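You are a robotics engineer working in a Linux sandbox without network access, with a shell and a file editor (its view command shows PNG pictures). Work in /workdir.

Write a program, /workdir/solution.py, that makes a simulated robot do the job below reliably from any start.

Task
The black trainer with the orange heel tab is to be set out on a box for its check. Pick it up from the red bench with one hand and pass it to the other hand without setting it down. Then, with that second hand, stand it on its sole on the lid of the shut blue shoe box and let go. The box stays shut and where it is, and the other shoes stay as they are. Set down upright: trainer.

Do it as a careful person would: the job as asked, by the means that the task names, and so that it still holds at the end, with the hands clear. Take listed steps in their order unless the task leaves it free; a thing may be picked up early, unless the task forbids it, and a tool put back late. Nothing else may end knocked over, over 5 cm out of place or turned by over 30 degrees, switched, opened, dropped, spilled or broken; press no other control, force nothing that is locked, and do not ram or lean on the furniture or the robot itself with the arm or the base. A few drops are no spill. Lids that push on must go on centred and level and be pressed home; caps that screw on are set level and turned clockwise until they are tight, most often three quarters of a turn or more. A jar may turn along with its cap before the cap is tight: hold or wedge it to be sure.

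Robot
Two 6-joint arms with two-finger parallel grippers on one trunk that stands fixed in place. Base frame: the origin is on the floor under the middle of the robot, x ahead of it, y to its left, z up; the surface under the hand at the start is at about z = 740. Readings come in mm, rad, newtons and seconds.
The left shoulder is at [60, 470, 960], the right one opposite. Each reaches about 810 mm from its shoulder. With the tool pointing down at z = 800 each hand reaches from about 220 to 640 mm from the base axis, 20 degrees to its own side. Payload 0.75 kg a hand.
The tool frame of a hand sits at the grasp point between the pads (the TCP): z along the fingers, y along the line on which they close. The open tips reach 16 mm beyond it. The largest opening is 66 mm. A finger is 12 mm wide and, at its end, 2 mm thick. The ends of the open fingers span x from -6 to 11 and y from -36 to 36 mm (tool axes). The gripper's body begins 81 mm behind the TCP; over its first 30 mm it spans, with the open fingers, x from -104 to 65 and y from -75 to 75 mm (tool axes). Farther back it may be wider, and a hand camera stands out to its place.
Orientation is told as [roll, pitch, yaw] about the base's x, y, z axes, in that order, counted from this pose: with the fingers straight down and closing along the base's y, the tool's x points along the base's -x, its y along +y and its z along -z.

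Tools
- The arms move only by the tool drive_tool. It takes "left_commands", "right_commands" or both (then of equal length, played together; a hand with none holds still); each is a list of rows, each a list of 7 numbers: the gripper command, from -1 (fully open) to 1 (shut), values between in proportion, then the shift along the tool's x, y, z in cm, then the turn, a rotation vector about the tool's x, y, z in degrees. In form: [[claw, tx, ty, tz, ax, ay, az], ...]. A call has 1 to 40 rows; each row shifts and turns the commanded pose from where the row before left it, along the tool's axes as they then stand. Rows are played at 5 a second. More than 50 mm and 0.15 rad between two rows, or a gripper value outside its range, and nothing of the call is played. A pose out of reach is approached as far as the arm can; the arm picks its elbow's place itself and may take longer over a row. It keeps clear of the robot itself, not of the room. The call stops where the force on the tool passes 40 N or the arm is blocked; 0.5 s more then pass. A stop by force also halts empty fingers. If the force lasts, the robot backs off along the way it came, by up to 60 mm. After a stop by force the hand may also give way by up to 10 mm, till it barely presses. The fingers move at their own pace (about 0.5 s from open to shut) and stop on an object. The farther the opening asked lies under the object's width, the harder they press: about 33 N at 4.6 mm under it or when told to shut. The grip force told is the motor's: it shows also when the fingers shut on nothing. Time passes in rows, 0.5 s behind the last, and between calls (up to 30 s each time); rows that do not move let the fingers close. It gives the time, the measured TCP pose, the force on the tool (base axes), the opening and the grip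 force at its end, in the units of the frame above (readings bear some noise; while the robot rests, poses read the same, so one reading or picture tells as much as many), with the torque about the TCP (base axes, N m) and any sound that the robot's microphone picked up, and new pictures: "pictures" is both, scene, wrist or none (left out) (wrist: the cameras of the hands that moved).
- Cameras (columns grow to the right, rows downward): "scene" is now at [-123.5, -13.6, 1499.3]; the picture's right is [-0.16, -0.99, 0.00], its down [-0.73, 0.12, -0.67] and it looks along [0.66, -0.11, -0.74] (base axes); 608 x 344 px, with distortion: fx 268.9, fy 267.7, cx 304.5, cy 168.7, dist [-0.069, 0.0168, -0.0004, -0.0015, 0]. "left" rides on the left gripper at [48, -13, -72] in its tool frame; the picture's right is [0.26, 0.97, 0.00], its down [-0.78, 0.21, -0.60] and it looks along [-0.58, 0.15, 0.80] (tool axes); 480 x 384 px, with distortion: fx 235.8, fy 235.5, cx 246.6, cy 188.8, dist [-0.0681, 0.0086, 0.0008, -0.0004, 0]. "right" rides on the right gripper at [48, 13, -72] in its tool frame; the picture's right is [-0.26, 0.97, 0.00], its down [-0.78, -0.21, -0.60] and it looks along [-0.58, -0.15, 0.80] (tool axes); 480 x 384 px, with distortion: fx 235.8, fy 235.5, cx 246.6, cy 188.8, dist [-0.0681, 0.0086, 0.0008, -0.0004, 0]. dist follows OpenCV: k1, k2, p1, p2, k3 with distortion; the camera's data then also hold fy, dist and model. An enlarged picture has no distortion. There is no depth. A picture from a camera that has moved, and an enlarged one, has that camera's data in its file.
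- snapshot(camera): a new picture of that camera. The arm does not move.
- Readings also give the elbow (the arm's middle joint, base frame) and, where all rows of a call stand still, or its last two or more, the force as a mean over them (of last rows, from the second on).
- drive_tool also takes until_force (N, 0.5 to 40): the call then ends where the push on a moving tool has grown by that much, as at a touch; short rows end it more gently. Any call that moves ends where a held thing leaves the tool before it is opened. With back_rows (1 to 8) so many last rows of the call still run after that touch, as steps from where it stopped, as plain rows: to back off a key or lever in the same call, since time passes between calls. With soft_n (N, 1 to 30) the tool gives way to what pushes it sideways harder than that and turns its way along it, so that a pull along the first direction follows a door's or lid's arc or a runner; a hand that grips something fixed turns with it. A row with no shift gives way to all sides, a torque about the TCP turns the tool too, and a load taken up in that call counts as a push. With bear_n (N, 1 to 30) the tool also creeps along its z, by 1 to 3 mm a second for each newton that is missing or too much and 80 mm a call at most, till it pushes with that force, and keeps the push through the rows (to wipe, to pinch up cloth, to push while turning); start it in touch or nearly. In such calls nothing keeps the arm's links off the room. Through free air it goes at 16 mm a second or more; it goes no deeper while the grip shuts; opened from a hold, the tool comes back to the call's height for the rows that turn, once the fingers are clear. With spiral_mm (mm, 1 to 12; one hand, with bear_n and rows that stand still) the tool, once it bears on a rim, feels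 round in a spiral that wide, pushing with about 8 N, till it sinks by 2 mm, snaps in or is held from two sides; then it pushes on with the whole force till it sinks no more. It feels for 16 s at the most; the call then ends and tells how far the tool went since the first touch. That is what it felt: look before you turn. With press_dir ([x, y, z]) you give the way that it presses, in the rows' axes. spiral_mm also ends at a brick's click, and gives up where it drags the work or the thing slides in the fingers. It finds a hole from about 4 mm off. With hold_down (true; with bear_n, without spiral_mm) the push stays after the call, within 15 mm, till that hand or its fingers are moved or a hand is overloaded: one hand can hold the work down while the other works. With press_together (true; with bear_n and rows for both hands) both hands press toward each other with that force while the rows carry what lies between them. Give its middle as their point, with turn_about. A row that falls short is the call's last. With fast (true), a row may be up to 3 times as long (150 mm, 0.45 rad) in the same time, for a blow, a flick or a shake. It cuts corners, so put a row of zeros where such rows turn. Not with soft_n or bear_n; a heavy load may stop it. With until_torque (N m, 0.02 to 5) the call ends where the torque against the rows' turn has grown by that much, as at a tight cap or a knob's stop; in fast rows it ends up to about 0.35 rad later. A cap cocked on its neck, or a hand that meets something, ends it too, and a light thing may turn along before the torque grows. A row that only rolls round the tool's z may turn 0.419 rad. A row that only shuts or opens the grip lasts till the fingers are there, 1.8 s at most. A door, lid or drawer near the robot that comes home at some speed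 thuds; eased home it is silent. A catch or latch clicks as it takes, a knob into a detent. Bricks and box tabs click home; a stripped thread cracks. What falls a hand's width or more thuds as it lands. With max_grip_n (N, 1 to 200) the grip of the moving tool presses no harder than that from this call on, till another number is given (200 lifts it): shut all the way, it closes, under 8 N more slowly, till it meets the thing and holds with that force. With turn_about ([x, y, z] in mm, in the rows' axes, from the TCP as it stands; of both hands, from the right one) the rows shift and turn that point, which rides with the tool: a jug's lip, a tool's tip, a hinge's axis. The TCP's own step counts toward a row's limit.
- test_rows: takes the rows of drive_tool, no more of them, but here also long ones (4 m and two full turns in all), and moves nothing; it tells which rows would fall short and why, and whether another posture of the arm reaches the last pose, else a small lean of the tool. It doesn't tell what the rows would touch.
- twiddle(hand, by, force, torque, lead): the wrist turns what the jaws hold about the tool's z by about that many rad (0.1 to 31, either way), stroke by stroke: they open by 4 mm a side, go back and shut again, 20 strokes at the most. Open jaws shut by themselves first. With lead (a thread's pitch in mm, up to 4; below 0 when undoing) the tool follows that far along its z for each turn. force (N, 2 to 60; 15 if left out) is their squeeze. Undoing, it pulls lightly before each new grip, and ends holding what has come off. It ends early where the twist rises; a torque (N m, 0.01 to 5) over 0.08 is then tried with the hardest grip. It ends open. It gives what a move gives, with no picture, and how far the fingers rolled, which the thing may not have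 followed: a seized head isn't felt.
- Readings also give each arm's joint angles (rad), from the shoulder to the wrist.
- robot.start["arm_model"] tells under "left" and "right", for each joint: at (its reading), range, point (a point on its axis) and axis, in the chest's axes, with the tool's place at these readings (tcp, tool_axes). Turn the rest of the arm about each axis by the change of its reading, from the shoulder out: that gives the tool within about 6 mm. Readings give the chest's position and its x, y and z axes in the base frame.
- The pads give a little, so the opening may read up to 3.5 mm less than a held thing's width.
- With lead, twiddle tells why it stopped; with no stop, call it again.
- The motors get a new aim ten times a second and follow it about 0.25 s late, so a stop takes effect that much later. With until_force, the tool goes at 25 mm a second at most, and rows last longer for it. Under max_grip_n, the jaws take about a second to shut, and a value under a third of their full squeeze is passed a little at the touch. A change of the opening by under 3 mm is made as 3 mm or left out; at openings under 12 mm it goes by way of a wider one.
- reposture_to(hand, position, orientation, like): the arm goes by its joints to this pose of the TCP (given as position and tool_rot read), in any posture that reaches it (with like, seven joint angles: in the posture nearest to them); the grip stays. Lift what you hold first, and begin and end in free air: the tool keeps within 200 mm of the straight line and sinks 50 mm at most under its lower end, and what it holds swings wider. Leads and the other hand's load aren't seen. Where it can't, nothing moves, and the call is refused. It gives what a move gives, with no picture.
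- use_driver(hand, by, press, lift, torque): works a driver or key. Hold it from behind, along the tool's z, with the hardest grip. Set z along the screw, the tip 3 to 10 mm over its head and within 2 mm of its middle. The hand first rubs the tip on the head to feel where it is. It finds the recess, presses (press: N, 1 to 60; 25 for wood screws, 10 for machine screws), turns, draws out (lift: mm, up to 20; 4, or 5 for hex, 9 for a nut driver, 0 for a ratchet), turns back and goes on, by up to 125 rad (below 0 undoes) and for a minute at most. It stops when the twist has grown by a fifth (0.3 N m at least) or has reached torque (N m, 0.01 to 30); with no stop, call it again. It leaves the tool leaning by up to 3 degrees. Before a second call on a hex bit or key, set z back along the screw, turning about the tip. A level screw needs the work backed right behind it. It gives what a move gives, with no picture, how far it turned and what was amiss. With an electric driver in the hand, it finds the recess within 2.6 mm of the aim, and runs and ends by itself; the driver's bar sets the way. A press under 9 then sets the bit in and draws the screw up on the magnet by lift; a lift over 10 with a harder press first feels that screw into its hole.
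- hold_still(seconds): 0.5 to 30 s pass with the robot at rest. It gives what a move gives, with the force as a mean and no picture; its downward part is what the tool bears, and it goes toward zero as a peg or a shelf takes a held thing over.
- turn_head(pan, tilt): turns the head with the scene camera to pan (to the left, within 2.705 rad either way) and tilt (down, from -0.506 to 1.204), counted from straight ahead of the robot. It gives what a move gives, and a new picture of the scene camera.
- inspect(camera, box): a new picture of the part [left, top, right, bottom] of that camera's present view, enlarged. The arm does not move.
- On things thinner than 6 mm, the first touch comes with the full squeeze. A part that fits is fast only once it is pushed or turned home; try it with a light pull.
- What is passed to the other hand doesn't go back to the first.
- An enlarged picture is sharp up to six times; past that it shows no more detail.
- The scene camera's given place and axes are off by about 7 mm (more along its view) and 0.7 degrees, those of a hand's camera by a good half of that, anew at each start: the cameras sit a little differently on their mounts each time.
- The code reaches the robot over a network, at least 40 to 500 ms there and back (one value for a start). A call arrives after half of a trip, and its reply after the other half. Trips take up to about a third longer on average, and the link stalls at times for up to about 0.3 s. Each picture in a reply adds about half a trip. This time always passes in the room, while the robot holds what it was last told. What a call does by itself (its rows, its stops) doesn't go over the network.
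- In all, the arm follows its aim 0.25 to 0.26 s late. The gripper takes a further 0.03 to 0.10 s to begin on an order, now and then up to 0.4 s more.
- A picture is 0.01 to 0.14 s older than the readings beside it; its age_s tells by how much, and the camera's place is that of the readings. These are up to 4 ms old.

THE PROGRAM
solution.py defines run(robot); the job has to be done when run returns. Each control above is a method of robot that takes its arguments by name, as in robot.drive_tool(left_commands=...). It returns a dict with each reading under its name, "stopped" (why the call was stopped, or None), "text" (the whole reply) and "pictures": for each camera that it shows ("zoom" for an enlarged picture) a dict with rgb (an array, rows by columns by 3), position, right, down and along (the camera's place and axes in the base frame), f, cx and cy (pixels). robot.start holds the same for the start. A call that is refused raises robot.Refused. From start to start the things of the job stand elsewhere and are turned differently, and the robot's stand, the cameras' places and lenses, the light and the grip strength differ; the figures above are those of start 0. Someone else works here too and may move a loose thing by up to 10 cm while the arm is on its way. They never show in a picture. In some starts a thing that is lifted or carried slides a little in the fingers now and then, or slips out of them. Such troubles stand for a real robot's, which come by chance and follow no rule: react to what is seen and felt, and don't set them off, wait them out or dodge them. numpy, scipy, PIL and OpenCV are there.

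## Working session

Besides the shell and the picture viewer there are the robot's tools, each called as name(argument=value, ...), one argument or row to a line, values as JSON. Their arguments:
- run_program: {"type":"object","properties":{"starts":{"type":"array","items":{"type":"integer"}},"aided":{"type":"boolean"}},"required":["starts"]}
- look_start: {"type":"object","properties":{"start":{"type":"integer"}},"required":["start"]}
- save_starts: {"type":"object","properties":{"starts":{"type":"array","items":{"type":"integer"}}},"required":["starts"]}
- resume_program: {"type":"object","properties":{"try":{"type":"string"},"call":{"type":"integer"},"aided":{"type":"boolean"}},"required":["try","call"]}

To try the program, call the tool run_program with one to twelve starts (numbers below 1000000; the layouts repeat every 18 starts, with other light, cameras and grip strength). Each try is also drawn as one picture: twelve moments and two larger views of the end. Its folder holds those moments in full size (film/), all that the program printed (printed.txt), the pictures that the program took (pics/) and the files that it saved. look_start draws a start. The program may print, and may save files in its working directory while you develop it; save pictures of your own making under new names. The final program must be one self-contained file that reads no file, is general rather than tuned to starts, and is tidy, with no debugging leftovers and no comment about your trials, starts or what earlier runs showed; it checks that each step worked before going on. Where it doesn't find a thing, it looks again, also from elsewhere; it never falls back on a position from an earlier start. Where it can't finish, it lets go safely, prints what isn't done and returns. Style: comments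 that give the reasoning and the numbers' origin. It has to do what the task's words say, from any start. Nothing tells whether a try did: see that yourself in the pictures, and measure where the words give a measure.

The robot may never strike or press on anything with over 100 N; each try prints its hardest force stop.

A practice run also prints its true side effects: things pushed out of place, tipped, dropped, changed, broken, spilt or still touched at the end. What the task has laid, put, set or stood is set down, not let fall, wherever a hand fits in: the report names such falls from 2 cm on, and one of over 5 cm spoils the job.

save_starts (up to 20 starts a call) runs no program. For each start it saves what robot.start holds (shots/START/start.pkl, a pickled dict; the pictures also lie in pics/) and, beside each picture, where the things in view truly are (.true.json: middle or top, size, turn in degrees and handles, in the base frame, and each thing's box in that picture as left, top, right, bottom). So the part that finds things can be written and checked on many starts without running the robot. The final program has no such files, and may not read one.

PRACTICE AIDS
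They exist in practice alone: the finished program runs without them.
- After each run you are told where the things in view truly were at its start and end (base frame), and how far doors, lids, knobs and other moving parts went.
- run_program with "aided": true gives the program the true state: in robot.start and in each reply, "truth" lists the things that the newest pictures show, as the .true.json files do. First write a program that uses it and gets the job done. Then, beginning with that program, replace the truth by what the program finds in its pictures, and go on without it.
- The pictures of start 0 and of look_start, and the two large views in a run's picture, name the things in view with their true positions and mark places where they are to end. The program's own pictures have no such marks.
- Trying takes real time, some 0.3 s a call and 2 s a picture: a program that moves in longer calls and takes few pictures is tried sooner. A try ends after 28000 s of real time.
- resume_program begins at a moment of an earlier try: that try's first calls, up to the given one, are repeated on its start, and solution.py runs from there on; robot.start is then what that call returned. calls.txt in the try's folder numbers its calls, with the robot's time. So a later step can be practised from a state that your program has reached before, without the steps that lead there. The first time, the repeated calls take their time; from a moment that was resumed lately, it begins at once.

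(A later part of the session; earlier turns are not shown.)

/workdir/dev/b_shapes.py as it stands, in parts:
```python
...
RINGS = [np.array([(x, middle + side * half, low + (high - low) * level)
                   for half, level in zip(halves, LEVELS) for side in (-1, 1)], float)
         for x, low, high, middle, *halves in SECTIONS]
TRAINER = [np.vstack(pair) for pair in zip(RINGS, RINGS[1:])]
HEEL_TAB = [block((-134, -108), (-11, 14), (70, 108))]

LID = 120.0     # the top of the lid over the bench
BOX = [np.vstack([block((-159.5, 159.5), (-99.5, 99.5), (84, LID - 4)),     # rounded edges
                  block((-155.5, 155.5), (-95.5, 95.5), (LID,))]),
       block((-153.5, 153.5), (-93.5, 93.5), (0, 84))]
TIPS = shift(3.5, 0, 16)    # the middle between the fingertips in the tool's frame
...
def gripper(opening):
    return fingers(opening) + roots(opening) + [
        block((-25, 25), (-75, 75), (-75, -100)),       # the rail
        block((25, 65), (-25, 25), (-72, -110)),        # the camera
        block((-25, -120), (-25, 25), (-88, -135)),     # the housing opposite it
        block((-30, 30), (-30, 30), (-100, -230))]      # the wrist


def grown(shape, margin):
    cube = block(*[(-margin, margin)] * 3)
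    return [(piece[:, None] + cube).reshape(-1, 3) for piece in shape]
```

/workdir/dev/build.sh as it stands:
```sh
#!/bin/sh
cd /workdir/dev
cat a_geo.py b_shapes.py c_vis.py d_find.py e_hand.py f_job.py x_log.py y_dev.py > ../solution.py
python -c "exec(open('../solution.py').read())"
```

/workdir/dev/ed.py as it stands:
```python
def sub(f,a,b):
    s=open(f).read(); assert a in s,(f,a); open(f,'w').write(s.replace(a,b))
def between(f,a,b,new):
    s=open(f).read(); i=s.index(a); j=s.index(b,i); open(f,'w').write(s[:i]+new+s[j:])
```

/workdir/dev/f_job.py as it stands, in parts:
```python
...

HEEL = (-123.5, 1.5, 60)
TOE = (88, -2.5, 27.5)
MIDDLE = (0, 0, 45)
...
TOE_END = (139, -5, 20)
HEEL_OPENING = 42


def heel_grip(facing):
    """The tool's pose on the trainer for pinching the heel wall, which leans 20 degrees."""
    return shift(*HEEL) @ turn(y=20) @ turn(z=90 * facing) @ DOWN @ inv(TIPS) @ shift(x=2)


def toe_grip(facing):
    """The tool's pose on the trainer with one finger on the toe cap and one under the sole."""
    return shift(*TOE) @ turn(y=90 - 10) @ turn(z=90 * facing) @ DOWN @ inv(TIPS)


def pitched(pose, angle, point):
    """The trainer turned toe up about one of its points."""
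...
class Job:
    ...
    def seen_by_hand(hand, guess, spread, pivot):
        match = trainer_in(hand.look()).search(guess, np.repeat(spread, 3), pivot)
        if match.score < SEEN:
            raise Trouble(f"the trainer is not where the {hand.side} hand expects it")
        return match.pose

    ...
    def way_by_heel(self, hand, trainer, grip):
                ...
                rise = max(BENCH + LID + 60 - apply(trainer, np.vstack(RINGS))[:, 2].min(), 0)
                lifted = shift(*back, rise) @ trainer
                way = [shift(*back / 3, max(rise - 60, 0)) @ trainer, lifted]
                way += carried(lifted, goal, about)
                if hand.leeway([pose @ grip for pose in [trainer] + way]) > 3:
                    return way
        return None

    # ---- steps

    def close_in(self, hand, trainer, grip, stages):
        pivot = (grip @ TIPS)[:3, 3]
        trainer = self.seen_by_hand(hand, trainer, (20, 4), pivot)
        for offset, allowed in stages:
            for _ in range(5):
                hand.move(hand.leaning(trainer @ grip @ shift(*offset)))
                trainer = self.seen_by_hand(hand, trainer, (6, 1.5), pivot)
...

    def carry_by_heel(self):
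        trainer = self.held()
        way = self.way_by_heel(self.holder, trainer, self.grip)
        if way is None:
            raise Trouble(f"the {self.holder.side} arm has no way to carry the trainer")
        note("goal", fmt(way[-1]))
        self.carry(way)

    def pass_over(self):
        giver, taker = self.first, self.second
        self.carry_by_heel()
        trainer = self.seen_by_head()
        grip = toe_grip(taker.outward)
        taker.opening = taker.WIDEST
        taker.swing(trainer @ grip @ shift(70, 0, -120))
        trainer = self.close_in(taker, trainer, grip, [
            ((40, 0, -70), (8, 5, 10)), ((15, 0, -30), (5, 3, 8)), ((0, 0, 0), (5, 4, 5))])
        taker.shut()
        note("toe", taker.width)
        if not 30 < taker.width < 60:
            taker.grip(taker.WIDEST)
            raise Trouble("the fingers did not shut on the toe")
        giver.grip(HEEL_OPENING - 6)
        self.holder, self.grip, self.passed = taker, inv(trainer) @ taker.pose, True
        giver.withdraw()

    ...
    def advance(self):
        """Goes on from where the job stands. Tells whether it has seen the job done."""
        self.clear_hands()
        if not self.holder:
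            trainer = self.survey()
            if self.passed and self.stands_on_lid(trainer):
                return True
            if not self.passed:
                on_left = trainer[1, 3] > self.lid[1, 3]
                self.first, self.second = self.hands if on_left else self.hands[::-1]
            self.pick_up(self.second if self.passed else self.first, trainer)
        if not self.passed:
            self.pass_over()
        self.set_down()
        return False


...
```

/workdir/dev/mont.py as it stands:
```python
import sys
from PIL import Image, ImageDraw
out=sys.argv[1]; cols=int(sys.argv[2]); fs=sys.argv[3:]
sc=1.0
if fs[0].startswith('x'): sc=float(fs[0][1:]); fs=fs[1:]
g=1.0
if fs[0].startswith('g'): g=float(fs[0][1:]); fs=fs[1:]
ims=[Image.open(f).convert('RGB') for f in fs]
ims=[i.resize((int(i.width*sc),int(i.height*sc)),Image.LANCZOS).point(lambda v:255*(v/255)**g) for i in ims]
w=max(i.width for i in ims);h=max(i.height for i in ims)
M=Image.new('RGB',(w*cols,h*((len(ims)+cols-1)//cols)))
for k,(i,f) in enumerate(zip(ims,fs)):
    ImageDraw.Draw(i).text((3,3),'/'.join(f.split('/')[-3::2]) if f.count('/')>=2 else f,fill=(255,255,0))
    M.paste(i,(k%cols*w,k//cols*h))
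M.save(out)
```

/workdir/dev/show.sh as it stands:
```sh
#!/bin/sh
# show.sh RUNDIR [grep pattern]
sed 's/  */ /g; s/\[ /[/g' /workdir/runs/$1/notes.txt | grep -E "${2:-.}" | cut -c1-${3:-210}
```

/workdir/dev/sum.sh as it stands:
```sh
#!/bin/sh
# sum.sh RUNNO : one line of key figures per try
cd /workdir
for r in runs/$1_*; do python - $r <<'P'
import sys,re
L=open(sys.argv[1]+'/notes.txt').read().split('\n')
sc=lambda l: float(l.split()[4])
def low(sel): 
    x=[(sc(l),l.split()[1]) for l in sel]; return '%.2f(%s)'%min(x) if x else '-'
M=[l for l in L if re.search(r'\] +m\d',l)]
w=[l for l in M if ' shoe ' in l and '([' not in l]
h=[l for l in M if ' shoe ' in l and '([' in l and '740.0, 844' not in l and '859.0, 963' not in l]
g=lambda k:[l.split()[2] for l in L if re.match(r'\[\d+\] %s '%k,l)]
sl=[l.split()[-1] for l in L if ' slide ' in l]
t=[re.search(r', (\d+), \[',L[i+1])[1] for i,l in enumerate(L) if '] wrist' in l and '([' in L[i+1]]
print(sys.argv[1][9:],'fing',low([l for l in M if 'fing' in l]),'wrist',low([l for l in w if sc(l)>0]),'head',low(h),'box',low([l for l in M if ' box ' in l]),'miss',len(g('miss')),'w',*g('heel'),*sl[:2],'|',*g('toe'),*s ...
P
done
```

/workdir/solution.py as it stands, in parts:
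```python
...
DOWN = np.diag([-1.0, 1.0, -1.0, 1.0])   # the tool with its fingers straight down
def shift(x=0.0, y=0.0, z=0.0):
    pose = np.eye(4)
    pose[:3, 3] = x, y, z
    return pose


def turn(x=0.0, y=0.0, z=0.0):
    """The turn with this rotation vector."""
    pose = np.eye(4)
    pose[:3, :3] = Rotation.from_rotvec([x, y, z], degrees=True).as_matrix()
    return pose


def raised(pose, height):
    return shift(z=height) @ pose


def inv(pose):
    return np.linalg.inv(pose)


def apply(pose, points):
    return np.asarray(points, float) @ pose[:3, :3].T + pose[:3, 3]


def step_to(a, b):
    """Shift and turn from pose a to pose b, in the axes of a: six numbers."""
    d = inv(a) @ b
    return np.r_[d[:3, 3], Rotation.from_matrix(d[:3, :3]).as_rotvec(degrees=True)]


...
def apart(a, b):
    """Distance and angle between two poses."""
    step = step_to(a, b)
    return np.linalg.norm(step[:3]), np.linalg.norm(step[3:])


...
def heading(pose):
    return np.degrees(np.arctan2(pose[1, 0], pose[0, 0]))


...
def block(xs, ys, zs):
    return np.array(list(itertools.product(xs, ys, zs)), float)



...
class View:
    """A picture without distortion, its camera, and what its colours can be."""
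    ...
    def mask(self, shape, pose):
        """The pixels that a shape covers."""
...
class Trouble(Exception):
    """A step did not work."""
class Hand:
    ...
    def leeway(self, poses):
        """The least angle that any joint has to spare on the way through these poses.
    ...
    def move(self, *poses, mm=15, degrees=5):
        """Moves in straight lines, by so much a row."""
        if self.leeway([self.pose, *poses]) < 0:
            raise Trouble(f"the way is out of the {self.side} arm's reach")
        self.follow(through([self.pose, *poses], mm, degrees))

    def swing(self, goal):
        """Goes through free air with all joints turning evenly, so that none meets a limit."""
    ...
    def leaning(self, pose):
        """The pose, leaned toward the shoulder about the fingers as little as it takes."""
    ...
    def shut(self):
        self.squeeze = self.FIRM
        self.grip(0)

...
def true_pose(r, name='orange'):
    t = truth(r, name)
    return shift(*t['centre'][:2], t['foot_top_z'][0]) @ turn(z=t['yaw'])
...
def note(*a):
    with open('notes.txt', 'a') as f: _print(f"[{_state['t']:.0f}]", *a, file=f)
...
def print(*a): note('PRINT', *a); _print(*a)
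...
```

```bash
cd /workdir && dev/show.sh 019_start24 "m[01]|miss" 150 | grep -B1 -E "^\[(86|92|197|274|309)\] miss"; grep -h RESULT runs/019_start{26,37}/notes.txt | sed 's/  */ /g' | cut -c1-200
```

```text
[86] m020 shoe 96 0.96 [454.2 320.3 742.4] ypr [-44. 2.1 -3.3] moved [-0.9 1.7 -0.1 -0.4 -0.3 -0.7] 
[86] miss (0, 0, -37) [-3.7 1.8 -0.1 0.2 0.2 -0.4]
--
[92] m023 shoe 89 0.81 [454. 327.5 742.6] ypr [-49.4 2. -3.7] moved [-1.5 6.6 0.2 -0.1 0.3 -1.9] 
[92] miss (0, 0, -37) [-5.3 1.4 0.2 -0.3 -0.6 -1.6]
--
[197] m040 shoe 94 0.99 [447.8 331.9 736.5] ypr [-61.6 2.2 1.2] moved [0.9 -0.1 -1.1 -0.5 0.4 -0.3] 
[197] miss (0, 0, -37) [1.7 -1. -12.4 -1.4 1.6 -0.5]
--
[274] m057 shoe 87 1.00 [443.1 341.5 737.8] ypr [-75.7 3.3 -0.6] moved [-0.1 0.6 0.1 -0.2 -0.1 -0.1] 
[274] miss (0, 0, -37) [1.1 -0.7 -9.8 -0.4 1.3 -0.2]
--
[309] m066 shoe 87 0.97 [440.9 343.1 736.4] ypr [-77.8 2.7 -0.4] moved [-0.4 0.8 0.7 -0.3 -0. -0.3] 
[309] miss (0, 0, -37) [2. -0.5 -10.3 -0.4 1.7 -0.5]
[48] RESULT 52 20 42 5 [ 2.9 -2.9 -2.7] [-2.5, -1.5, 9.5] w18.9 f33.3 200: w18.7 t2 z769 10: w19.0 t2 z770 5: w19.1 t2 z770
[80] RESULT 52 20 42 5 [ 3.1 -0.5 -1.8] [-10.7, 0.9, 1.3] w17.6 f32.7 200: w17.5 t2 z779 10: w17.7 t2 z779 5: w17.8 t2 z780
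[112] RESULT 47 20 42 5 [ 2.3 -5.8 -8.9] [-9.7, 0.2, 6.0] w18.0 f32.5 200: w17.8 t2 z779 10: w18.1 t2 z780 5: w18.1 t2 z780
[144] RESULT 52 15 42 5 [ 1. -2.4 -2.2] [6.4, -2.1, 2.2] w19.2 f32.8 200: w19.1 t5 z776 10: w19.2 t5 z776 5: w19.4 t4 z776
[177] RESULT 47 15 42 5 [ 2. -4.8 -5.3] [-11.3, 0.9, 6.2] w19.9 f32.9 200: w19.7 t2 z777 10: w19.9 t2 z777 5: w20.0 t2 z778
[192] RESULT 47 15 the trainer is not where the left hand expects it
[236] RESULT 47 15 50 5 [ 4.8 -6. -10.4] [-2.2, -1.6, 14.9] w18.1 f32.8 200: w18.1 t14 z766 10: w18.3 t14 z765 5: w18.4 t14 z765
[266] RESULT 47 15 36 5 [ 4.8 -7.7 -12. ] [-6.8, -1.1, 19.8] w17.4 f33.1 200: w16.6 t12 z773 10: w16.8 t12 z773 5: w16.8 t11 z772
[290] RESULT 47 10 the left hand does not come to its place on the trainer
[42] RESULT 52 20 42 5 [-1.3 0.6 -2.2] [-18.6, 4.6, 1.5] w15.5 f25.8 200: w15.2 t3 z761 10: w15.5 t3 z762 5: w15.5 t2 z764
[76] RESULT 52 20 42 5 [-0.7 1.2 -2.1] [-4.4, 1.1, -1.2] w15.5 f25.8 200: w15.5 t1 z776 10: w15.5 t1 z777 5: w15.9 t1 z778
[110] RESULT 47 20 42 5 [-0.5 3.1 -4. ] [10.8, -1.3, 0.5] w17.4 f25.6 200: w17.4 t1 z779 10: w17.4 t1 z780 5: w17.8 t1 z780
[144] RESULT 52 15 42 5 [ 1.2 -0. -1. ] [-8.5, 2.2, -1.5] w18.5 f26.1 200: w18.1 t2 z779 10: w18.5 t2 z779 5: w18.5 t2 z779
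[179] RESULT 47 15 42 5 [ 2.8 1.8 -3.2] [1.1, 0.1, -0.7] w21.8 f26.2 200: w21.5 t2 z781 10: w21.8 t2 z782 5: w21.8 t2 z783
[212] RESULT 47 15 42 8 [ 1.8 0.7 -3.5] [1.9, 1.8, -0.2] w20.0 f26.3 200: w19.6 t2 z781 10: w20.0 t1 z781 5: w20.0 t1 z782
[246] RESULT 47 15 50 5 [ 1.7 0.6 -3. ] [-9.3, 3.7, -1.3] w20.0 f25.8 200: w19.6 t2 z781 10: w19.6 t2 z781 5: w20.0 t2 z782
[281] RESULT 47 15 36 5 [ 1.7 -0.4 -2.4] [-3.6, 3.4, -2.1] w21.5 f25.3 200: w21.5 t1 z780 10: w21.5 t1 z781 5: w21.5 t1 z781
[315] RESULT 47 10 42 5 [ 2.5 -1.2 -3.2] [-13.7, 4.7, -0.4] w20.7 f25.9 200: w20.4 t6 z781 10: w20.7 t6 z781 5: w20.7 t6 z781
```

```bash
cd /workdir && python dev/mont.py /tmp/m.png 3 x1.3 runs/019_start24/m0{20,23,40,57,66}.jpg runs/019_start24/m010.jpg
```

```text
(no output)
```

View /tmp/m.png

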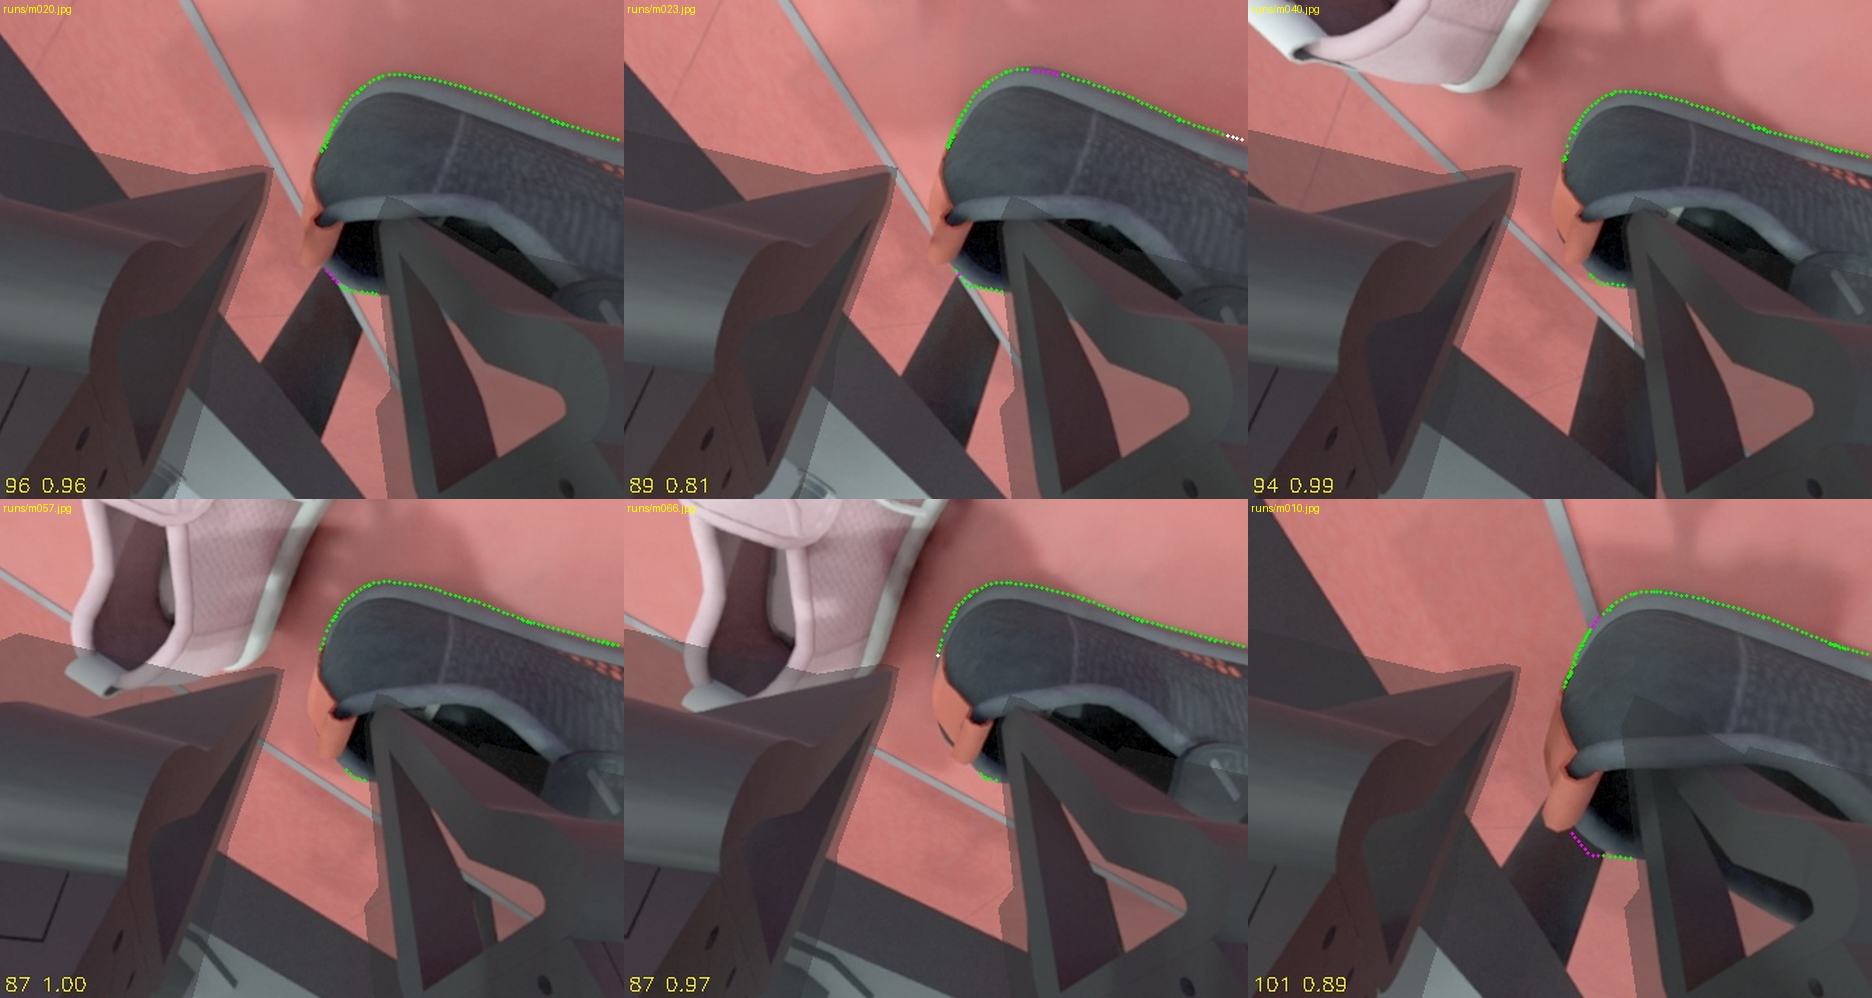

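```bash
cd /workdir/dev && cp f_job.py f_job_v2.py && python - <<'P'
from ed import *
f='f_job.py'
sub(f,"HEEL = (-123.5, 1.5, 60)\n","HEEL = (-126.5, 3.5, 51)\nINSTEP = (-30, 3, 56)\n")
sub(f,"HEEL_OPENING = 42","HEEL_OPENING = 48")
between(f,"def heel_grip(","def toe_grip",'''def heel_grip(facing):
    """The tool's pose on the trainer for pinching the heel wall, which leans 15 degrees."""
    return shift(*HEEL) @ turn(y=15) @ turn(z=90 * facing) @ DOWN @ inv(TIPS) @ shift(x=2)


def instep_grip(facing):
    """The tool's pose on the trainer with a finger on either side of the laces."""
    return shift(*INSTEP) @ turn(y=15) @ turn(z=90 + 90 * facing) @ DOWN @ inv(TIPS)


''')
between(f,"    # ---- steps","    def carry_by_heel",'''    def has_room(self, pose):
        """Whether the gripper keeps off the box and off the shoe rack 80 mm behind it."""
        corners = apply(pose, np.vstack(gripper(HEEL_OPENING)))
        x, y, z = apply(inv(self.lid), corners).T
        at_box = (np.abs(x) < 165) & (np.abs(y) < 105) & (z < 20)
        return not at_box.any() and corners[:, 0].max() < self.lid[0, 3] + 160 + 70

    def grip_for_heel(self, hand, trainer):
        """The grip in which the hand can take and carry the trainer, if there is one."""
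        grips = [heel_grip(facing) for facing in (1, -1)]
        grips.sort(key=lambda grip: apply(trainer @ grip, np.vstack(gripper(0)))[:, 0].max())
        for grip in grips:
            above, on = hand.leaning(trainer @ grip @ ABOVE), hand.leaning(trainer @ grip)
            if (apart(on, trainer @ grip)[1] < 7 and self.has_room(on)
                    and hand.leeway([above, on]) > 5
                    and self.way_by_heel(hand, trainer, inv(trainer) @ on)):
                return grip
        return None

    def better_place(self, hand, trainer):
        """The shortest slide over bare bench after which the hand can take the heel."""
        inward = np.r_[hand.shoulder[:2] - trainer[:2, 3], 0]
        covered = self.scene.mask(grown(TRAINER, 15), trainer)
        for distance, angle in itertools.product(range(30, 200, 30),
                                                 sorted(range(-150, 181, 30), key=abs)):
            way = apply(turn(z=angle), inward / np.linalg.norm(inward))
            slide = shift(*way * (distance + 20))
            needed = self.scene.mask(FOOTPRINT, slide @ trainer) > covered
            if (needed.any() and self.scene.red[needed].mean() > 0.95 and
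                    self.grip_for_heel(hand, shift(*way * distance) @ trainer) is not None):
                return slide
        raise Trouble(f"the trainer is out of the {hand.side} hand's reach")

    # ---- steps

    def close_in(self, hand, trainer, grip, stages):
        pivot = (grip @ TIPS)[:3, 3]
        trainer = self.seen_by_hand(hand, trainer, (20, 4), pivot)
        for offset, allowed in stages:
            for _ in range(5):
                hand.move(hand.leaning(trainer @ grip @ shift(*offset)), mm=8)
                trainer = self.seen_by_hand(hand, trainer, (6, 1.5), pivot)
                miss = step_to(hand.leaning(trainer @ grip @ shift(*offset)), hand.pose)
                note("miss", offset, miss)
                if (np.abs(miss[:3]) < allowed).all():
                    break
            else:
                raise Trouble(f"the {hand.side} hand does not come to its place on the trainer")
        return trainer

    def carry(self, way, mm=25):
        self.holder.move(*[pose @ self.grip for pose in way], mm=mm, degrees=7)

    def draw_nearer(self, hand, trainer):
        slide = self.better_place(hand, trainer)
        note("draw", slide[:2, 3])
        grip = max((instep_grip(facing) for facing in (1, -1)), key=lambda grip: hand.leeway(
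            [hand.leaning(trainer @ grip @ ABOVE), hand.leaning(trainer @ grip)]))
        hand.opening = hand.WIDEST
        hand.swing(hand.leaning(trainer @ grip @ ABOVE))
        self.close_in(hand, trainer, grip, [
            ((0, 0, -90), (10, 10, 15)), ((0, 0, -40), (8, 4, 8)), ((0, 0, 0), (10, 8, 15))])
        hand.shut()
        note("instep", hand.width)
        try:
            if hand.width < 40:
                raise Trouble("the fingers did not shut on the instep")
            hand.move(slide @ hand.pose, mm=10)
        finally:
            hand.grip(hand.WIDEST)

    def pick_up(self, hand, trainer, grip):
        hand.opening = HEEL_OPENING
        hand.swing(hand.leaning(trainer @ grip @ ABOVE))
        trainer = self.close_in(hand, trainer, grip, [
            ((0, 0, -95), (10, 10, 15)), ((-2, 0, -60), (3.5, 5, 8)),
            ((-2, 0, -32), (4.5, 6, 8)), ((0, 0, 0), (8, 9, 12))])
        hand.shut()
        note("heel", hand.width)
        if not 3 < hand.width < 30:
            hand.grip(HEEL_OPENING)
            raise Trouble("the fingers did not shut on the heel")
        self.holder, self.grip, self.taken_from = hand, inv(trainer) @ hand.pose, trainer
        self.carry([raised(trainer, 40)], mm=12)

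''')
sub(f,"HEEL_OPENING = 48\n","HEEL_OPENING = 48\nABOVE = shift(20, 0, -160)\n")
sub(f,"giver.grip(HEEL_OPENING - 6)","giver.grip(HEEL_OPENING - 8)")
sub(f,"""            self.pick_up(self.second if self.passed else self.first, trainer)
""","""            hand = self.second if self.passed else self.first
            grip = self.grip_for_heel(hand, trainer)
            if grip is None:
                self.draw_nearer(hand, trainer)
                return False
            self.pick_up(hand, trainer, grip)
""")
sub('b_shapes.py',"HEEL_TAB =","FOOTPRINT = [np.vstack(RINGS) * (1.1, 1.2, 0)]     # with 10 to 14 mm to spare\nHEEL_TAB =")
P
./build.sh; cat > /tmp/t13.py <<'E'
exec(open('../solution.py').read())
import json,glob,time,sys
class Rb: pass
N=int(sys.argv[1])
for s in range(18):
    rb=Rb(); rb.start=pickle.load(open(f'../shots/{s}/start.pkl','rb')); J=Job(rb)
    t=[]
    for f in glob.glob(f'../shots/{s}/**/*.true.json',recursive=True):
        x=json.load(open(f)); t+=x if isinstance(x,list) else x['things']
    J.lid=raised(true_pose({'truth':t},'box lid'),36)@turn(z=180); S0=true_pose({'truth':t}); o=[]; t0=time.time()
    J.scene=V=View(rb.start['pictures']['scene'])
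    V.red=(V.mask(BOX,raised(J.lid,-LID))+V.mask([block((-121,121),(-45,45),(0,80))],shift(J.lid[0,3]-40,J.lid[1,3]+598,740))+V.mask([block((0,175),(-600,600),(740,833))],np.eye(4)))==0
    hand=J.first
    for k in range(N):
        a=2*np.pi*k/max(N-1,1)
        S=S0 if k==0 else shift(100*np.cos(a),100*np.sin(a))@S0
        if J.grip_for_heel(hand,S) is not None: o.append('.'); continue
        try:
            sl=J.better_place(hand,S)
            lee=max(hand.leeway([hand.leaning(S@instep_grip(f)@ABOVE),hand.leaning(S@instep_grip(f)),sl@hand.leaning(S@instep_grip(f))]) for f in (1,-1))
            o.append(f"{np.degrees(a):.0f}:({sl[0,3]:.0f},{sl[1,3]:.0f})l{lee:.0f}")
        except Trouble: o.append(f'{np.degrees(a):.0f}:NONE')
    print(s,round(heading(S0)),*o,round((time.time()-t0)/N,1))
E
python /tmp/t13.py 9
```

```text
0 105 . . . . . . 270:(-36,35)l32 . . 0.3
1 149 0:(-49,9)l28 45:(-124,-66)l24 90:(-24,-44)l31 . . . 270:(-46,18)l30 315:(-106,31)l19 360:(-138,22)l17 0.2
2 -64 . . . . . . . 315:(-42,27)l10 360:(-45,22)l10 0.6
3 143 . . . . . 225:(27,42)l30 270:(-4,80)l18 315:(-51,61)l13 360:(-36,34)l22 0.3
4 -102 . . . . . . . . 360:(-47,17)l32 0.5
5 -44 . . . . . . . . . 0.2
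6 -39 . . . . . . . . . 0.3
7 110 . . . . . 225:(41,69)l24 270:(-8,110)l25 315:(-54,59)l29 . 0.2
8 -155 . . . . . . . . . 0.1
9 -46 . . . . . . . . . 0.4
10 169 . . . . . . . 315:(-35,35)l21 . 0.2
11 -86 . . . . . . 270:(-25,43)l-13 315:(-29,40)l-13 . 0.7
12 24 . . . . . . . . . 0.2
13 97 . . . . . 225:(-50,63)l27 270:(-73,82)l9 315:(-82,73)l9 360:(-65,46)l9 0.4
14 165 . . . . . . . . 360:(-46,19)l28 0.2
15 -166 . . . . . . . . . 0.2
16 -45 . . . . . . . . 360:(-46,20)l10 1.0
17 -140 . . . . . . . . . 0.2
```

```bash
cd /workdir/dev && python - <<'P'
from ed import *
f='f_job.py'
sub(f,"shift(*INSTEP) @ turn(y=15) @ turn(z=90 + 90 * facing) @ DOWN","shift(*INSTEP) @ turn(z=90 + 90 * facing) @ turn(y=-15) @ DOWN")
P
./build.sh; python /tmp/t13.py 9
```

```text
0 105 . . . . . . 270:(-36,35)l32 . . 0.2
1 149 0:(-49,9)l28 45:(-124,-66)l24 90:(-24,-44)l31 . . . 270:(-46,18)l30 315:(-106,31)l19 360:(-138,22)l16 0.2
2 -64 . . . . . . . 315:(-42,27)l25 360:(-45,22)l26 0.5
3 143 . . . . . 225:(27,42)l30 270:(-4,80)l18 315:(-51,61)l13 360:(-36,34)l22 0.2
4 -102 . . . . . . . . 360:(-47,17)l33 0.4
5 -44 . . . . . . . . . 0.2
6 -39 . . . . . . . . . 0.2
7 110 . . . . . 225:(41,69)l24 270:(-8,110)l25 315:(-54,59)l29 . 0.2
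8 -155 . . . . . . . . . 0.1
9 -46 . . . . . . . . . 0.3
10 169 . . . . . . . 315:(-35,35)l20 . 0.2
11 -86 . . . . . . 270:(-25,43)l9 315:(-29,40)l8 . 0.7
12 24 . . . . . . . . . 0.2
13 97 . . . . . 225:(-50,63)l26 270:(-73,82)l9 315:(-82,73)l8 360:(-65,46)l9 0.2
14 165 . . . . . . . . 360:(-46,19)l28 0.1
15 -166 . . . . . . . . . 0.1
16 -45 . . . . . . . . 360:(-46,20)l21 0.7
17 -140 . . . . . . . . . 0.1
```

run_program(
  starts=[39,37,24,45,26,49,50,51,52,53,54,55],
  aided=true,
)

```text
start 39: the program ran to its end; ended at 241 s after 139 calls; force stops 2, the hardest at 40 N; side effects: none; picture: runs/021_start39/film.png
truly, at the start (base frame, mm): orange-tabbed trainer middle [371.0, 83.0, 792.0], turned 143.0 degrees; box lid middle [511.0, -200.0, 842.0], turned 0.0 degrees; shoe box middle [511.0, -200.0, 798.0], turned 0.0 degrees; gym shoe middle [471.0, 398.0, 790.0], turned 0.0 degrees; panelled trainer middle [832.0, -206.0, 1184.0], turned 4.0 degrees
truly, at the end (base frame, mm): orange-tabbed trainer middle [511.0, -208.0, 911.0], turned -177.0 degrees; box lid middle [511.0, -200.0, 842.0], turned 0.0 degrees; gym shoe middle [471.0, 398.0, 790.0], turned 0.0 degrees
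the trainer is not where the left hand expects it
stopped in row 3 (left hand): the force on the tool passed its limit at 40 N (the readings are from after the stop); the commanded pose is now the measured one
stopped in row 8 (left hand): the held thing left the tool; the commanded pose is now the measured one
stopped in row 3 (left hand): the force on the tool passed its limit at 40 N (the readings are from after the stop); the commanded pose is now the measured one
done

start 37: the program ran to its end; ended at 135 s after 83 calls; force stops 0; side effects: none; picture: runs/021_start37/film.png
truly, at the start (base frame, mm): orange-tabbed trainer middle [542.0, 379.0, 792.0], turned 149.0 degrees; box lid middle [460.0, -24.0, 842.0], turned 0.0 degrees; shoe box middle [460.0, -24.0, 798.0], turned 0.0 degrees
truly, at the end (base frame, mm): orange-tabbed trainer middle [460.0, -29.0, 911.0], turned -178.0 degrees; box lid middle [460.0, -24.0, 842.0], turned 0.0 degrees; gym shoe middle [420.0, 574.0, 790.0], turned 0.0 degrees; scrubbing brush middle [387.0, -829.0, 782.0], turned -10.0 degrees
done

start 24: the program ran to its end; ended at 154 s after 74 calls; force stops 0; side effects: none; picture: runs/021_start24/film.png
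truly, at the start (base frame, mm): orange-tabbed trainer middle [395.0, 296.0, 792.0], turned -39.0 degrees; box lid middle [510.0, -61.0, 842.0], turned 0.0 degrees; shoe box middle [510.0, -61.0, 798.0], turned 0.0 degrees
truly, at the end (base frame, mm): orange-tabbed trainer middle [490.0, -68.0, 911.0], turned -179.0 degrees; box lid middle [510.0, -61.0, 842.0], turned 0.0 degrees; gym shoe middle [470.0, 537.0, 790.0], turned 0.0 degrees; scrubbing brush middle [437.0, -830.0, 782.0], turned -10.0 degrees
the way is out of the right arm's reach
done

start 45: the program ran to its end; ended at 138 s after 69 calls; force stops 0; side effects: none; picture: runs/021_start45/film.png
truly, at the start (base frame, mm): orange-tabbed trainer middle [451.0, 269.0, 792.0], turned -46.0 degrees; box lid middle [410.0, -69.0, 842.0], turned 0.0 degrees; shoe box middle [410.0, -69.0, 798.0], turned 0.0 degrees; panelled trainer middle [782.0, -106.0, 1184.0], turned 4.0 degrees
truly, at the end (base frame, mm): orange-tabbed trainer middle [411.0, -74.0, 911.0], turned -179.0 degrees; box lid middle [410.0, -69.0, 842.0], turned 0.0 degrees; gym shoe middle [370.0, 529.0, 790.0], turned 0.0 degrees; scrubbing brush middle [337.0, -829.0, 782.0], turned -10.0 degrees
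done

start 26: the program ran to its end; ended at 116 s after 72 calls; force stops 0; side effects: none; picture: runs/021_start26/film.png
truly, at the start (base frame, mm): orange-tabbed trainer middle [396.0, 371.0, 792.0], turned -155.0 degrees; box lid middle [460.0, -35.0, 842.0], turned 0.0 degrees; gym shoe middle [420.0, 563.0, 790.0], turned 0.0 degrees
truly, at the end (base frame, mm): orange-tabbed trainer middle [456.0, -35.0, 911.0], turned 179.0 degrees; box lid middle [460.0, -35.0, 842.0], turned 0.0 degrees; gym shoe middle [420.0, 563.0, 790.0], turned 0.0 degrees
the trainer is not where the left hand expects it
done

start 49: the program ran to its end; ended at 115 s after 62 calls; force stops 0; side effects: none; picture: runs/021_start49/film.png
truly, at the start (base frame, mm): orange-tabbed trainer middle [468.0, 113.0, 792.0], turned 97.0 degrees; box lid middle [420.0, -200.0, 842.0], turned 0.0 degrees; shoe box middle [420.0, -200.0, 798.0], turned 0.0 degrees; gym shoe middle [380.0, 398.0, 790.0], turned 0.0 degrees
truly, at the end (base frame, mm): orange-tabbed trainer middle [422.0, -198.0, 911.0], turned 179.0 degrees; box lid middle [420.0, -200.0, 842.0], turned 0.0 degrees; gym shoe middle [380.0, 398.0, 790.0], turned 0.0 degrees
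done

start 50: the program ran to its end; ended at 116 s after 68 calls; force stops 1, the hardest at 40 N; side effects: none; picture: runs/021_start50/film.png
truly, at the start (base frame, mm): orange-tabbed trainer middle [421.0, 278.0, 792.0], turned 165.0 degrees; box lid middle [460.0, -42.0, 842.0], turned 0.0 degrees; shoe box middle [460.0, -42.0, 798.0], turned 0.0 degrees; gym shoe middle [420.0, 556.0, 790.0], turned 0.0 degrees; green-striped trainer middle [831.0, 282.0, 1187.0], turned 0.0 degrees; trail shoe middle [838.0, 281.0, 1017.0], turned 1.0 degrees
truly, at the end (base frame, mm): orange-tabbed trainer middle [454.0, -39.0, 911.0], turned 180.0 degrees; box lid middle [460.0, -42.0, 842.0], turned 0.0 degrees; gym shoe middle [420.0, 556.0, 790.0], turned 0.0 degrees
stopped in row 3 (right hand): the force on the tool passed its limit at 40 N (the readings are from after the stop); the commanded pose is now the measured one
done

start 51: the program ran to its end; ended at 109 s after 61 calls; force stops 0; side effects: none; picture: runs/021_start51/film.png
truly, at the start (base frame, mm): orange-tabbed trainer middle [371.0, 234.0, 792.0], turned -166.0 degrees; box lid middle [460.0, -92.0, 842.0], turned 0.0 degrees; gym shoe middle [420.0, 506.0, 790.0], turned 0.0 degrees; shoe box middle [460.0, -92.0, 798.0], turned 0.0 degrees; trail shoe middle [838.0, 231.0, 1017.0], turned 1.0 degrees; green-striped trainer middle [831.0, 232.0, 1187.0], turned 0.0 degrees
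truly, at the end (base frame, mm): orange-tabbed trainer middle [460.0, -95.0, 911.0], turned 180.0 degrees; box lid middle [460.0, -92.0, 842.0], turned 0.0 degrees; gym shoe middle [420.0, 506.0, 790.0], turned 0.0 degrees
done

start 52: the program ran to its end; ended at 143 s after 84 calls; force stops 1, the hardest at 40 N; side effects: none; picture: runs/021_start52/film.png
truly, at the start (base frame, mm): orange-tabbed trainer middle [527.0, 217.0, 792.0], turned -45.0 degrees; box lid middle [440.0, -150.0, 842.0], turned 0.0 degrees; shoe box middle [440.0, -150.0, 798.0], turned 0.0 degrees; gym shoe middle [400.0, 448.0, 790.0], turned 0.0 degrees
truly, at the end (base frame, mm): orange-tabbed trainer middle [443.0, -153.0, 911.0], turned -179.0 degrees; box lid middle [441.0, -150.0, 842.0], turned 0.0 degrees; gym shoe middle [400.0, 448.0, 790.0], turned 0.0 degrees
stopped in row 4 (left hand): the force on the tool passed its limit at 40 N (the readings are from after the stop); the commanded pose is now the measured one
done

start 53: the program ran to its end; ended at 118 s after 82 calls; force stops 0; side effects: none; picture: runs/021_start53/film.png
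truly, at the start (base frame, mm): orange-tabbed trainer middle [381.0, 280.0, 792.0], turned -140.0 degrees; box lid middle [460.0, -75.0, 842.0], turned 0.0 degrees; shoe box middle [460.0, -75.0, 798.0], turned 0.0 degrees; gym shoe middle [420.0, 523.0, 790.0], turned 0.0 degrees
truly, at the end (base frame, mm): orange-tabbed trainer middle [463.0, -75.0, 911.0], turned 180.0 degrees; box lid middle [460.0, -75.0, 842.0], turned 0.0 degrees; gym shoe middle [420.0, 523.0, 790.0], turned 0.0 degrees
done

start 54: the program ran to its end; ended at 111 s after 61 calls; force stops 0; side effects: none; picture: runs/021_start54/film.png
truly, at the start (base frame, mm): orange-tabbed trainer middle [424.0, 211.0, 792.0], turned 105.0 degrees; box lid middle [512.0, -150.0, 842.0], turned 0.0 degrees; gym shoe middle [472.0, 448.0, 790.0], turned 0.0 degrees; shoe box middle [512.0, -150.0, 798.0], turned 0.0 degrees
truly, at the end (base frame, mm): orange-tabbed trainer middle [474.0, -151.0, 911.0], turned 177.0 degrees; box lid middle [512.0, -150.0, 842.0], turned 0.0 degrees; gym shoe middle [472.0, 448.0, 790.0], turned 0.0 degrees
done

start 55: the program ran to its end; ended at 154 s after 83 calls; force stops 0; side effects: none; picture: runs/021_start55/film.png
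truly, at the start (base frame, mm): orange-tabbed trainer middle [542.0, 379.0, 792.0], turned 149.0 degrees; box lid middle [460.0, -24.0, 842.0], turned 0.0 degrees; shoe box middle [460.0, -24.0, 798.0], turned 0.0 degrees
truly, at the end (base frame, mm): orange-tabbed trainer middle [441.0, -29.0, 911.0], turned -178.0 degrees; box lid middle [460.0, -24.0, 842.0], turned 0.0 degrees; gym shoe middle [420.0, 574.0, 790.0], turned 0.0 degrees; scrubbing brush middle [387.0, -829.0, 782.0], turned -10.0 degrees
done
```

```bash
cd /workdir && dev/sum.sh 021; for r in runs/021_*; do echo == $r; dev/show.sh ${r#runs/} "PRINT|REPLY|draw|instep" 260 | grep -v "PRINT done"; done
```

```text
start24 fing 0.95(m001) wrist 0.47(m015) head 0.57(m036) box 0.79(m030) miss 9 w 18.3 18.3 17.6 | 40.6 37.1 tilt 5 prints 1
start26 fing 0.72(m001) wrist 0.61(m016) head 0.41(m019) box 0.73(m027) miss 7 w 21.4 21.3 21.0 | 39.9 39.3 tilt 3 prints 1
start37 fing 0.81(m001) wrist 0.56(m028) head 0.61(m040) box 0.76(m034) miss 13 w 18.5 18.5 18.1 | 41.4 38.9 tilt 4 prints 0
start39 fing 0.91(m001) wrist 0.44(m045) head 0.65(m059) box 0.87(m073) miss 23 w 22.0 19.8 21.8 21.8 | 42.0 40.0 tilt 0 prints 4
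start45 fing 0.79(m001) wrist 0.57(m021) head 0.45(m014) box 0.90(m041) miss 9 w 19.1 18.6 18.1 | 40.4 39.6 tilt 2 prints 0
start49 fing 0.98(m001) wrist 0.53(m017) head 0.57(m030) box 0.90(m033) miss 7 w 16.4 16.4 16.2 | 40.2 39.4 tilt 1 prints 0
start50 fing 0.96(m001) wrist 0.63(m018) head 0.73(m033) box 0.78(m027) miss 9 w 20.8 20.7 20.4 | 42.1 40.0 tilt 3 prints 1
start51 fing 1.00(m001) wrist 0.54(m027) head 0.62(m030) box 0.79(m024) miss 7 w 22.0 22.0 21.6 | 42.8 37.8 tilt 1 prints 0
start52 fing 0.89(m001) wrist 0.39(m008) head 0.69(m041) box 0.90(m044) miss 14 w 22.1 22.0 21.7 | 39.5 37.8 tilt 2 prints 1
start53 fing 0.83(m001) wrist 0.63(m017) head 0.51(m030) box 0.78(m021) miss 7 w 20.7 20.7 20.5 | 41.9 38.4 tilt 2 prints 0
start54 fing 0.94(m001) wrist 0.65(m017) head 0.22(m030) box 0.92(m033) miss 7 w 21.4 21.1 20.5 | 41.9 39.7 tilt 8 prints 0
start55 fing 0.75(m001) wrist 0.71(m037) head 0.71(m040) box 0.75(m031) miss 12 w 19.8 19.8 19.5 | 42.2 40.3 tilt 1 prints 0
== runs/021_start24
[63] PRINT the way is out of the right arm's reach
== runs/021_start26
[18] PRINT the trainer is not where the left hand expects it
== runs/021_start37
[9] draw [-49.1 9.2]
[24] instep 61.4
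== runs/021_start39
[19] PRINT the trainer is not where the left hand expects it
[29] draw [-5.1 49.7]
[49] instep 62.7
[92] REPLY ["left joints allow a turn about the tool's z of: [1.745, -4.363]", 'stops so far: 1, the hardest at 40 N', 'stopped in row 3 (left hand): the force on the tool passed its limit at 40 N (the readings are from after the stop); the commanded pose is n
[92] PRINT stopped in row 3 (left hand): the force on the tool passed its limit at 40 N (the readings are from after the stop); the commanded pose is now the measured one
[96] REPLY ["left joints allow a turn about the tool's z of: [1.571, -4.363]", 'stops so far: 1, the hardest at 40 N', 'stopped in row 8 (left hand): the held thing left the tool; the commanded pose is now the measured one']
[96] PRINT stopped in row 8 (left hand): the held thing left the tool; the commanded pose is now the measured one
[106] draw [-32.1 38.4]
[124] instep 60.7
[167] REPLY ["left joints allow a turn about the tool's z of: [1.571, -4.363]", 'stops so far: 2, the hardest at 40 N', 'stopped in row 3 (left hand): the force on the tool passed its limit at 40 N (the readings are from after the stop); the commanded pose is 
[167] PRINT stopped in row 3 (left hand): the force on the tool passed its limit at 40 N (the readings are from after the stop); the commanded pose is now the measured one
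== runs/021_start45
== runs/021_start49
== runs/021_start50
[77] REPLY ["right joints allow a turn about the tool's z of: [4.014, -1.92]", 'stops so far: 1, the hardest at 40 N', 'stopped in row 3 (right hand): the force on the tool passed its limit at 40 N (the readings are from after the stop); the commanded pose is 
[77] PRINT stopped in row 3 (right hand): the force on the tool passed its limit at 40 N (the readings are from after the stop); the commanded pose is now the measured one
== runs/021_start51
== runs/021_start52
[27] REPLY ["left joints allow a turn about the tool's z of: [4.189, -1.745]", 'stops so far: 1, the hardest at 40 N', 'stopped in row 4 (left hand): the force on the tool passed its limit at 40 N (the readings are from after the stop); the commanded pose is n
[27] PRINT stopped in row 4 (left hand): the force on the tool passed its limit at 40 N (the readings are from after the stop); the commanded pose is now the measured one
== runs/021_start53
== runs/021_start54
== runs/021_start55
[14] draw [-49.2 9. ]
[33] instep 61.8
```

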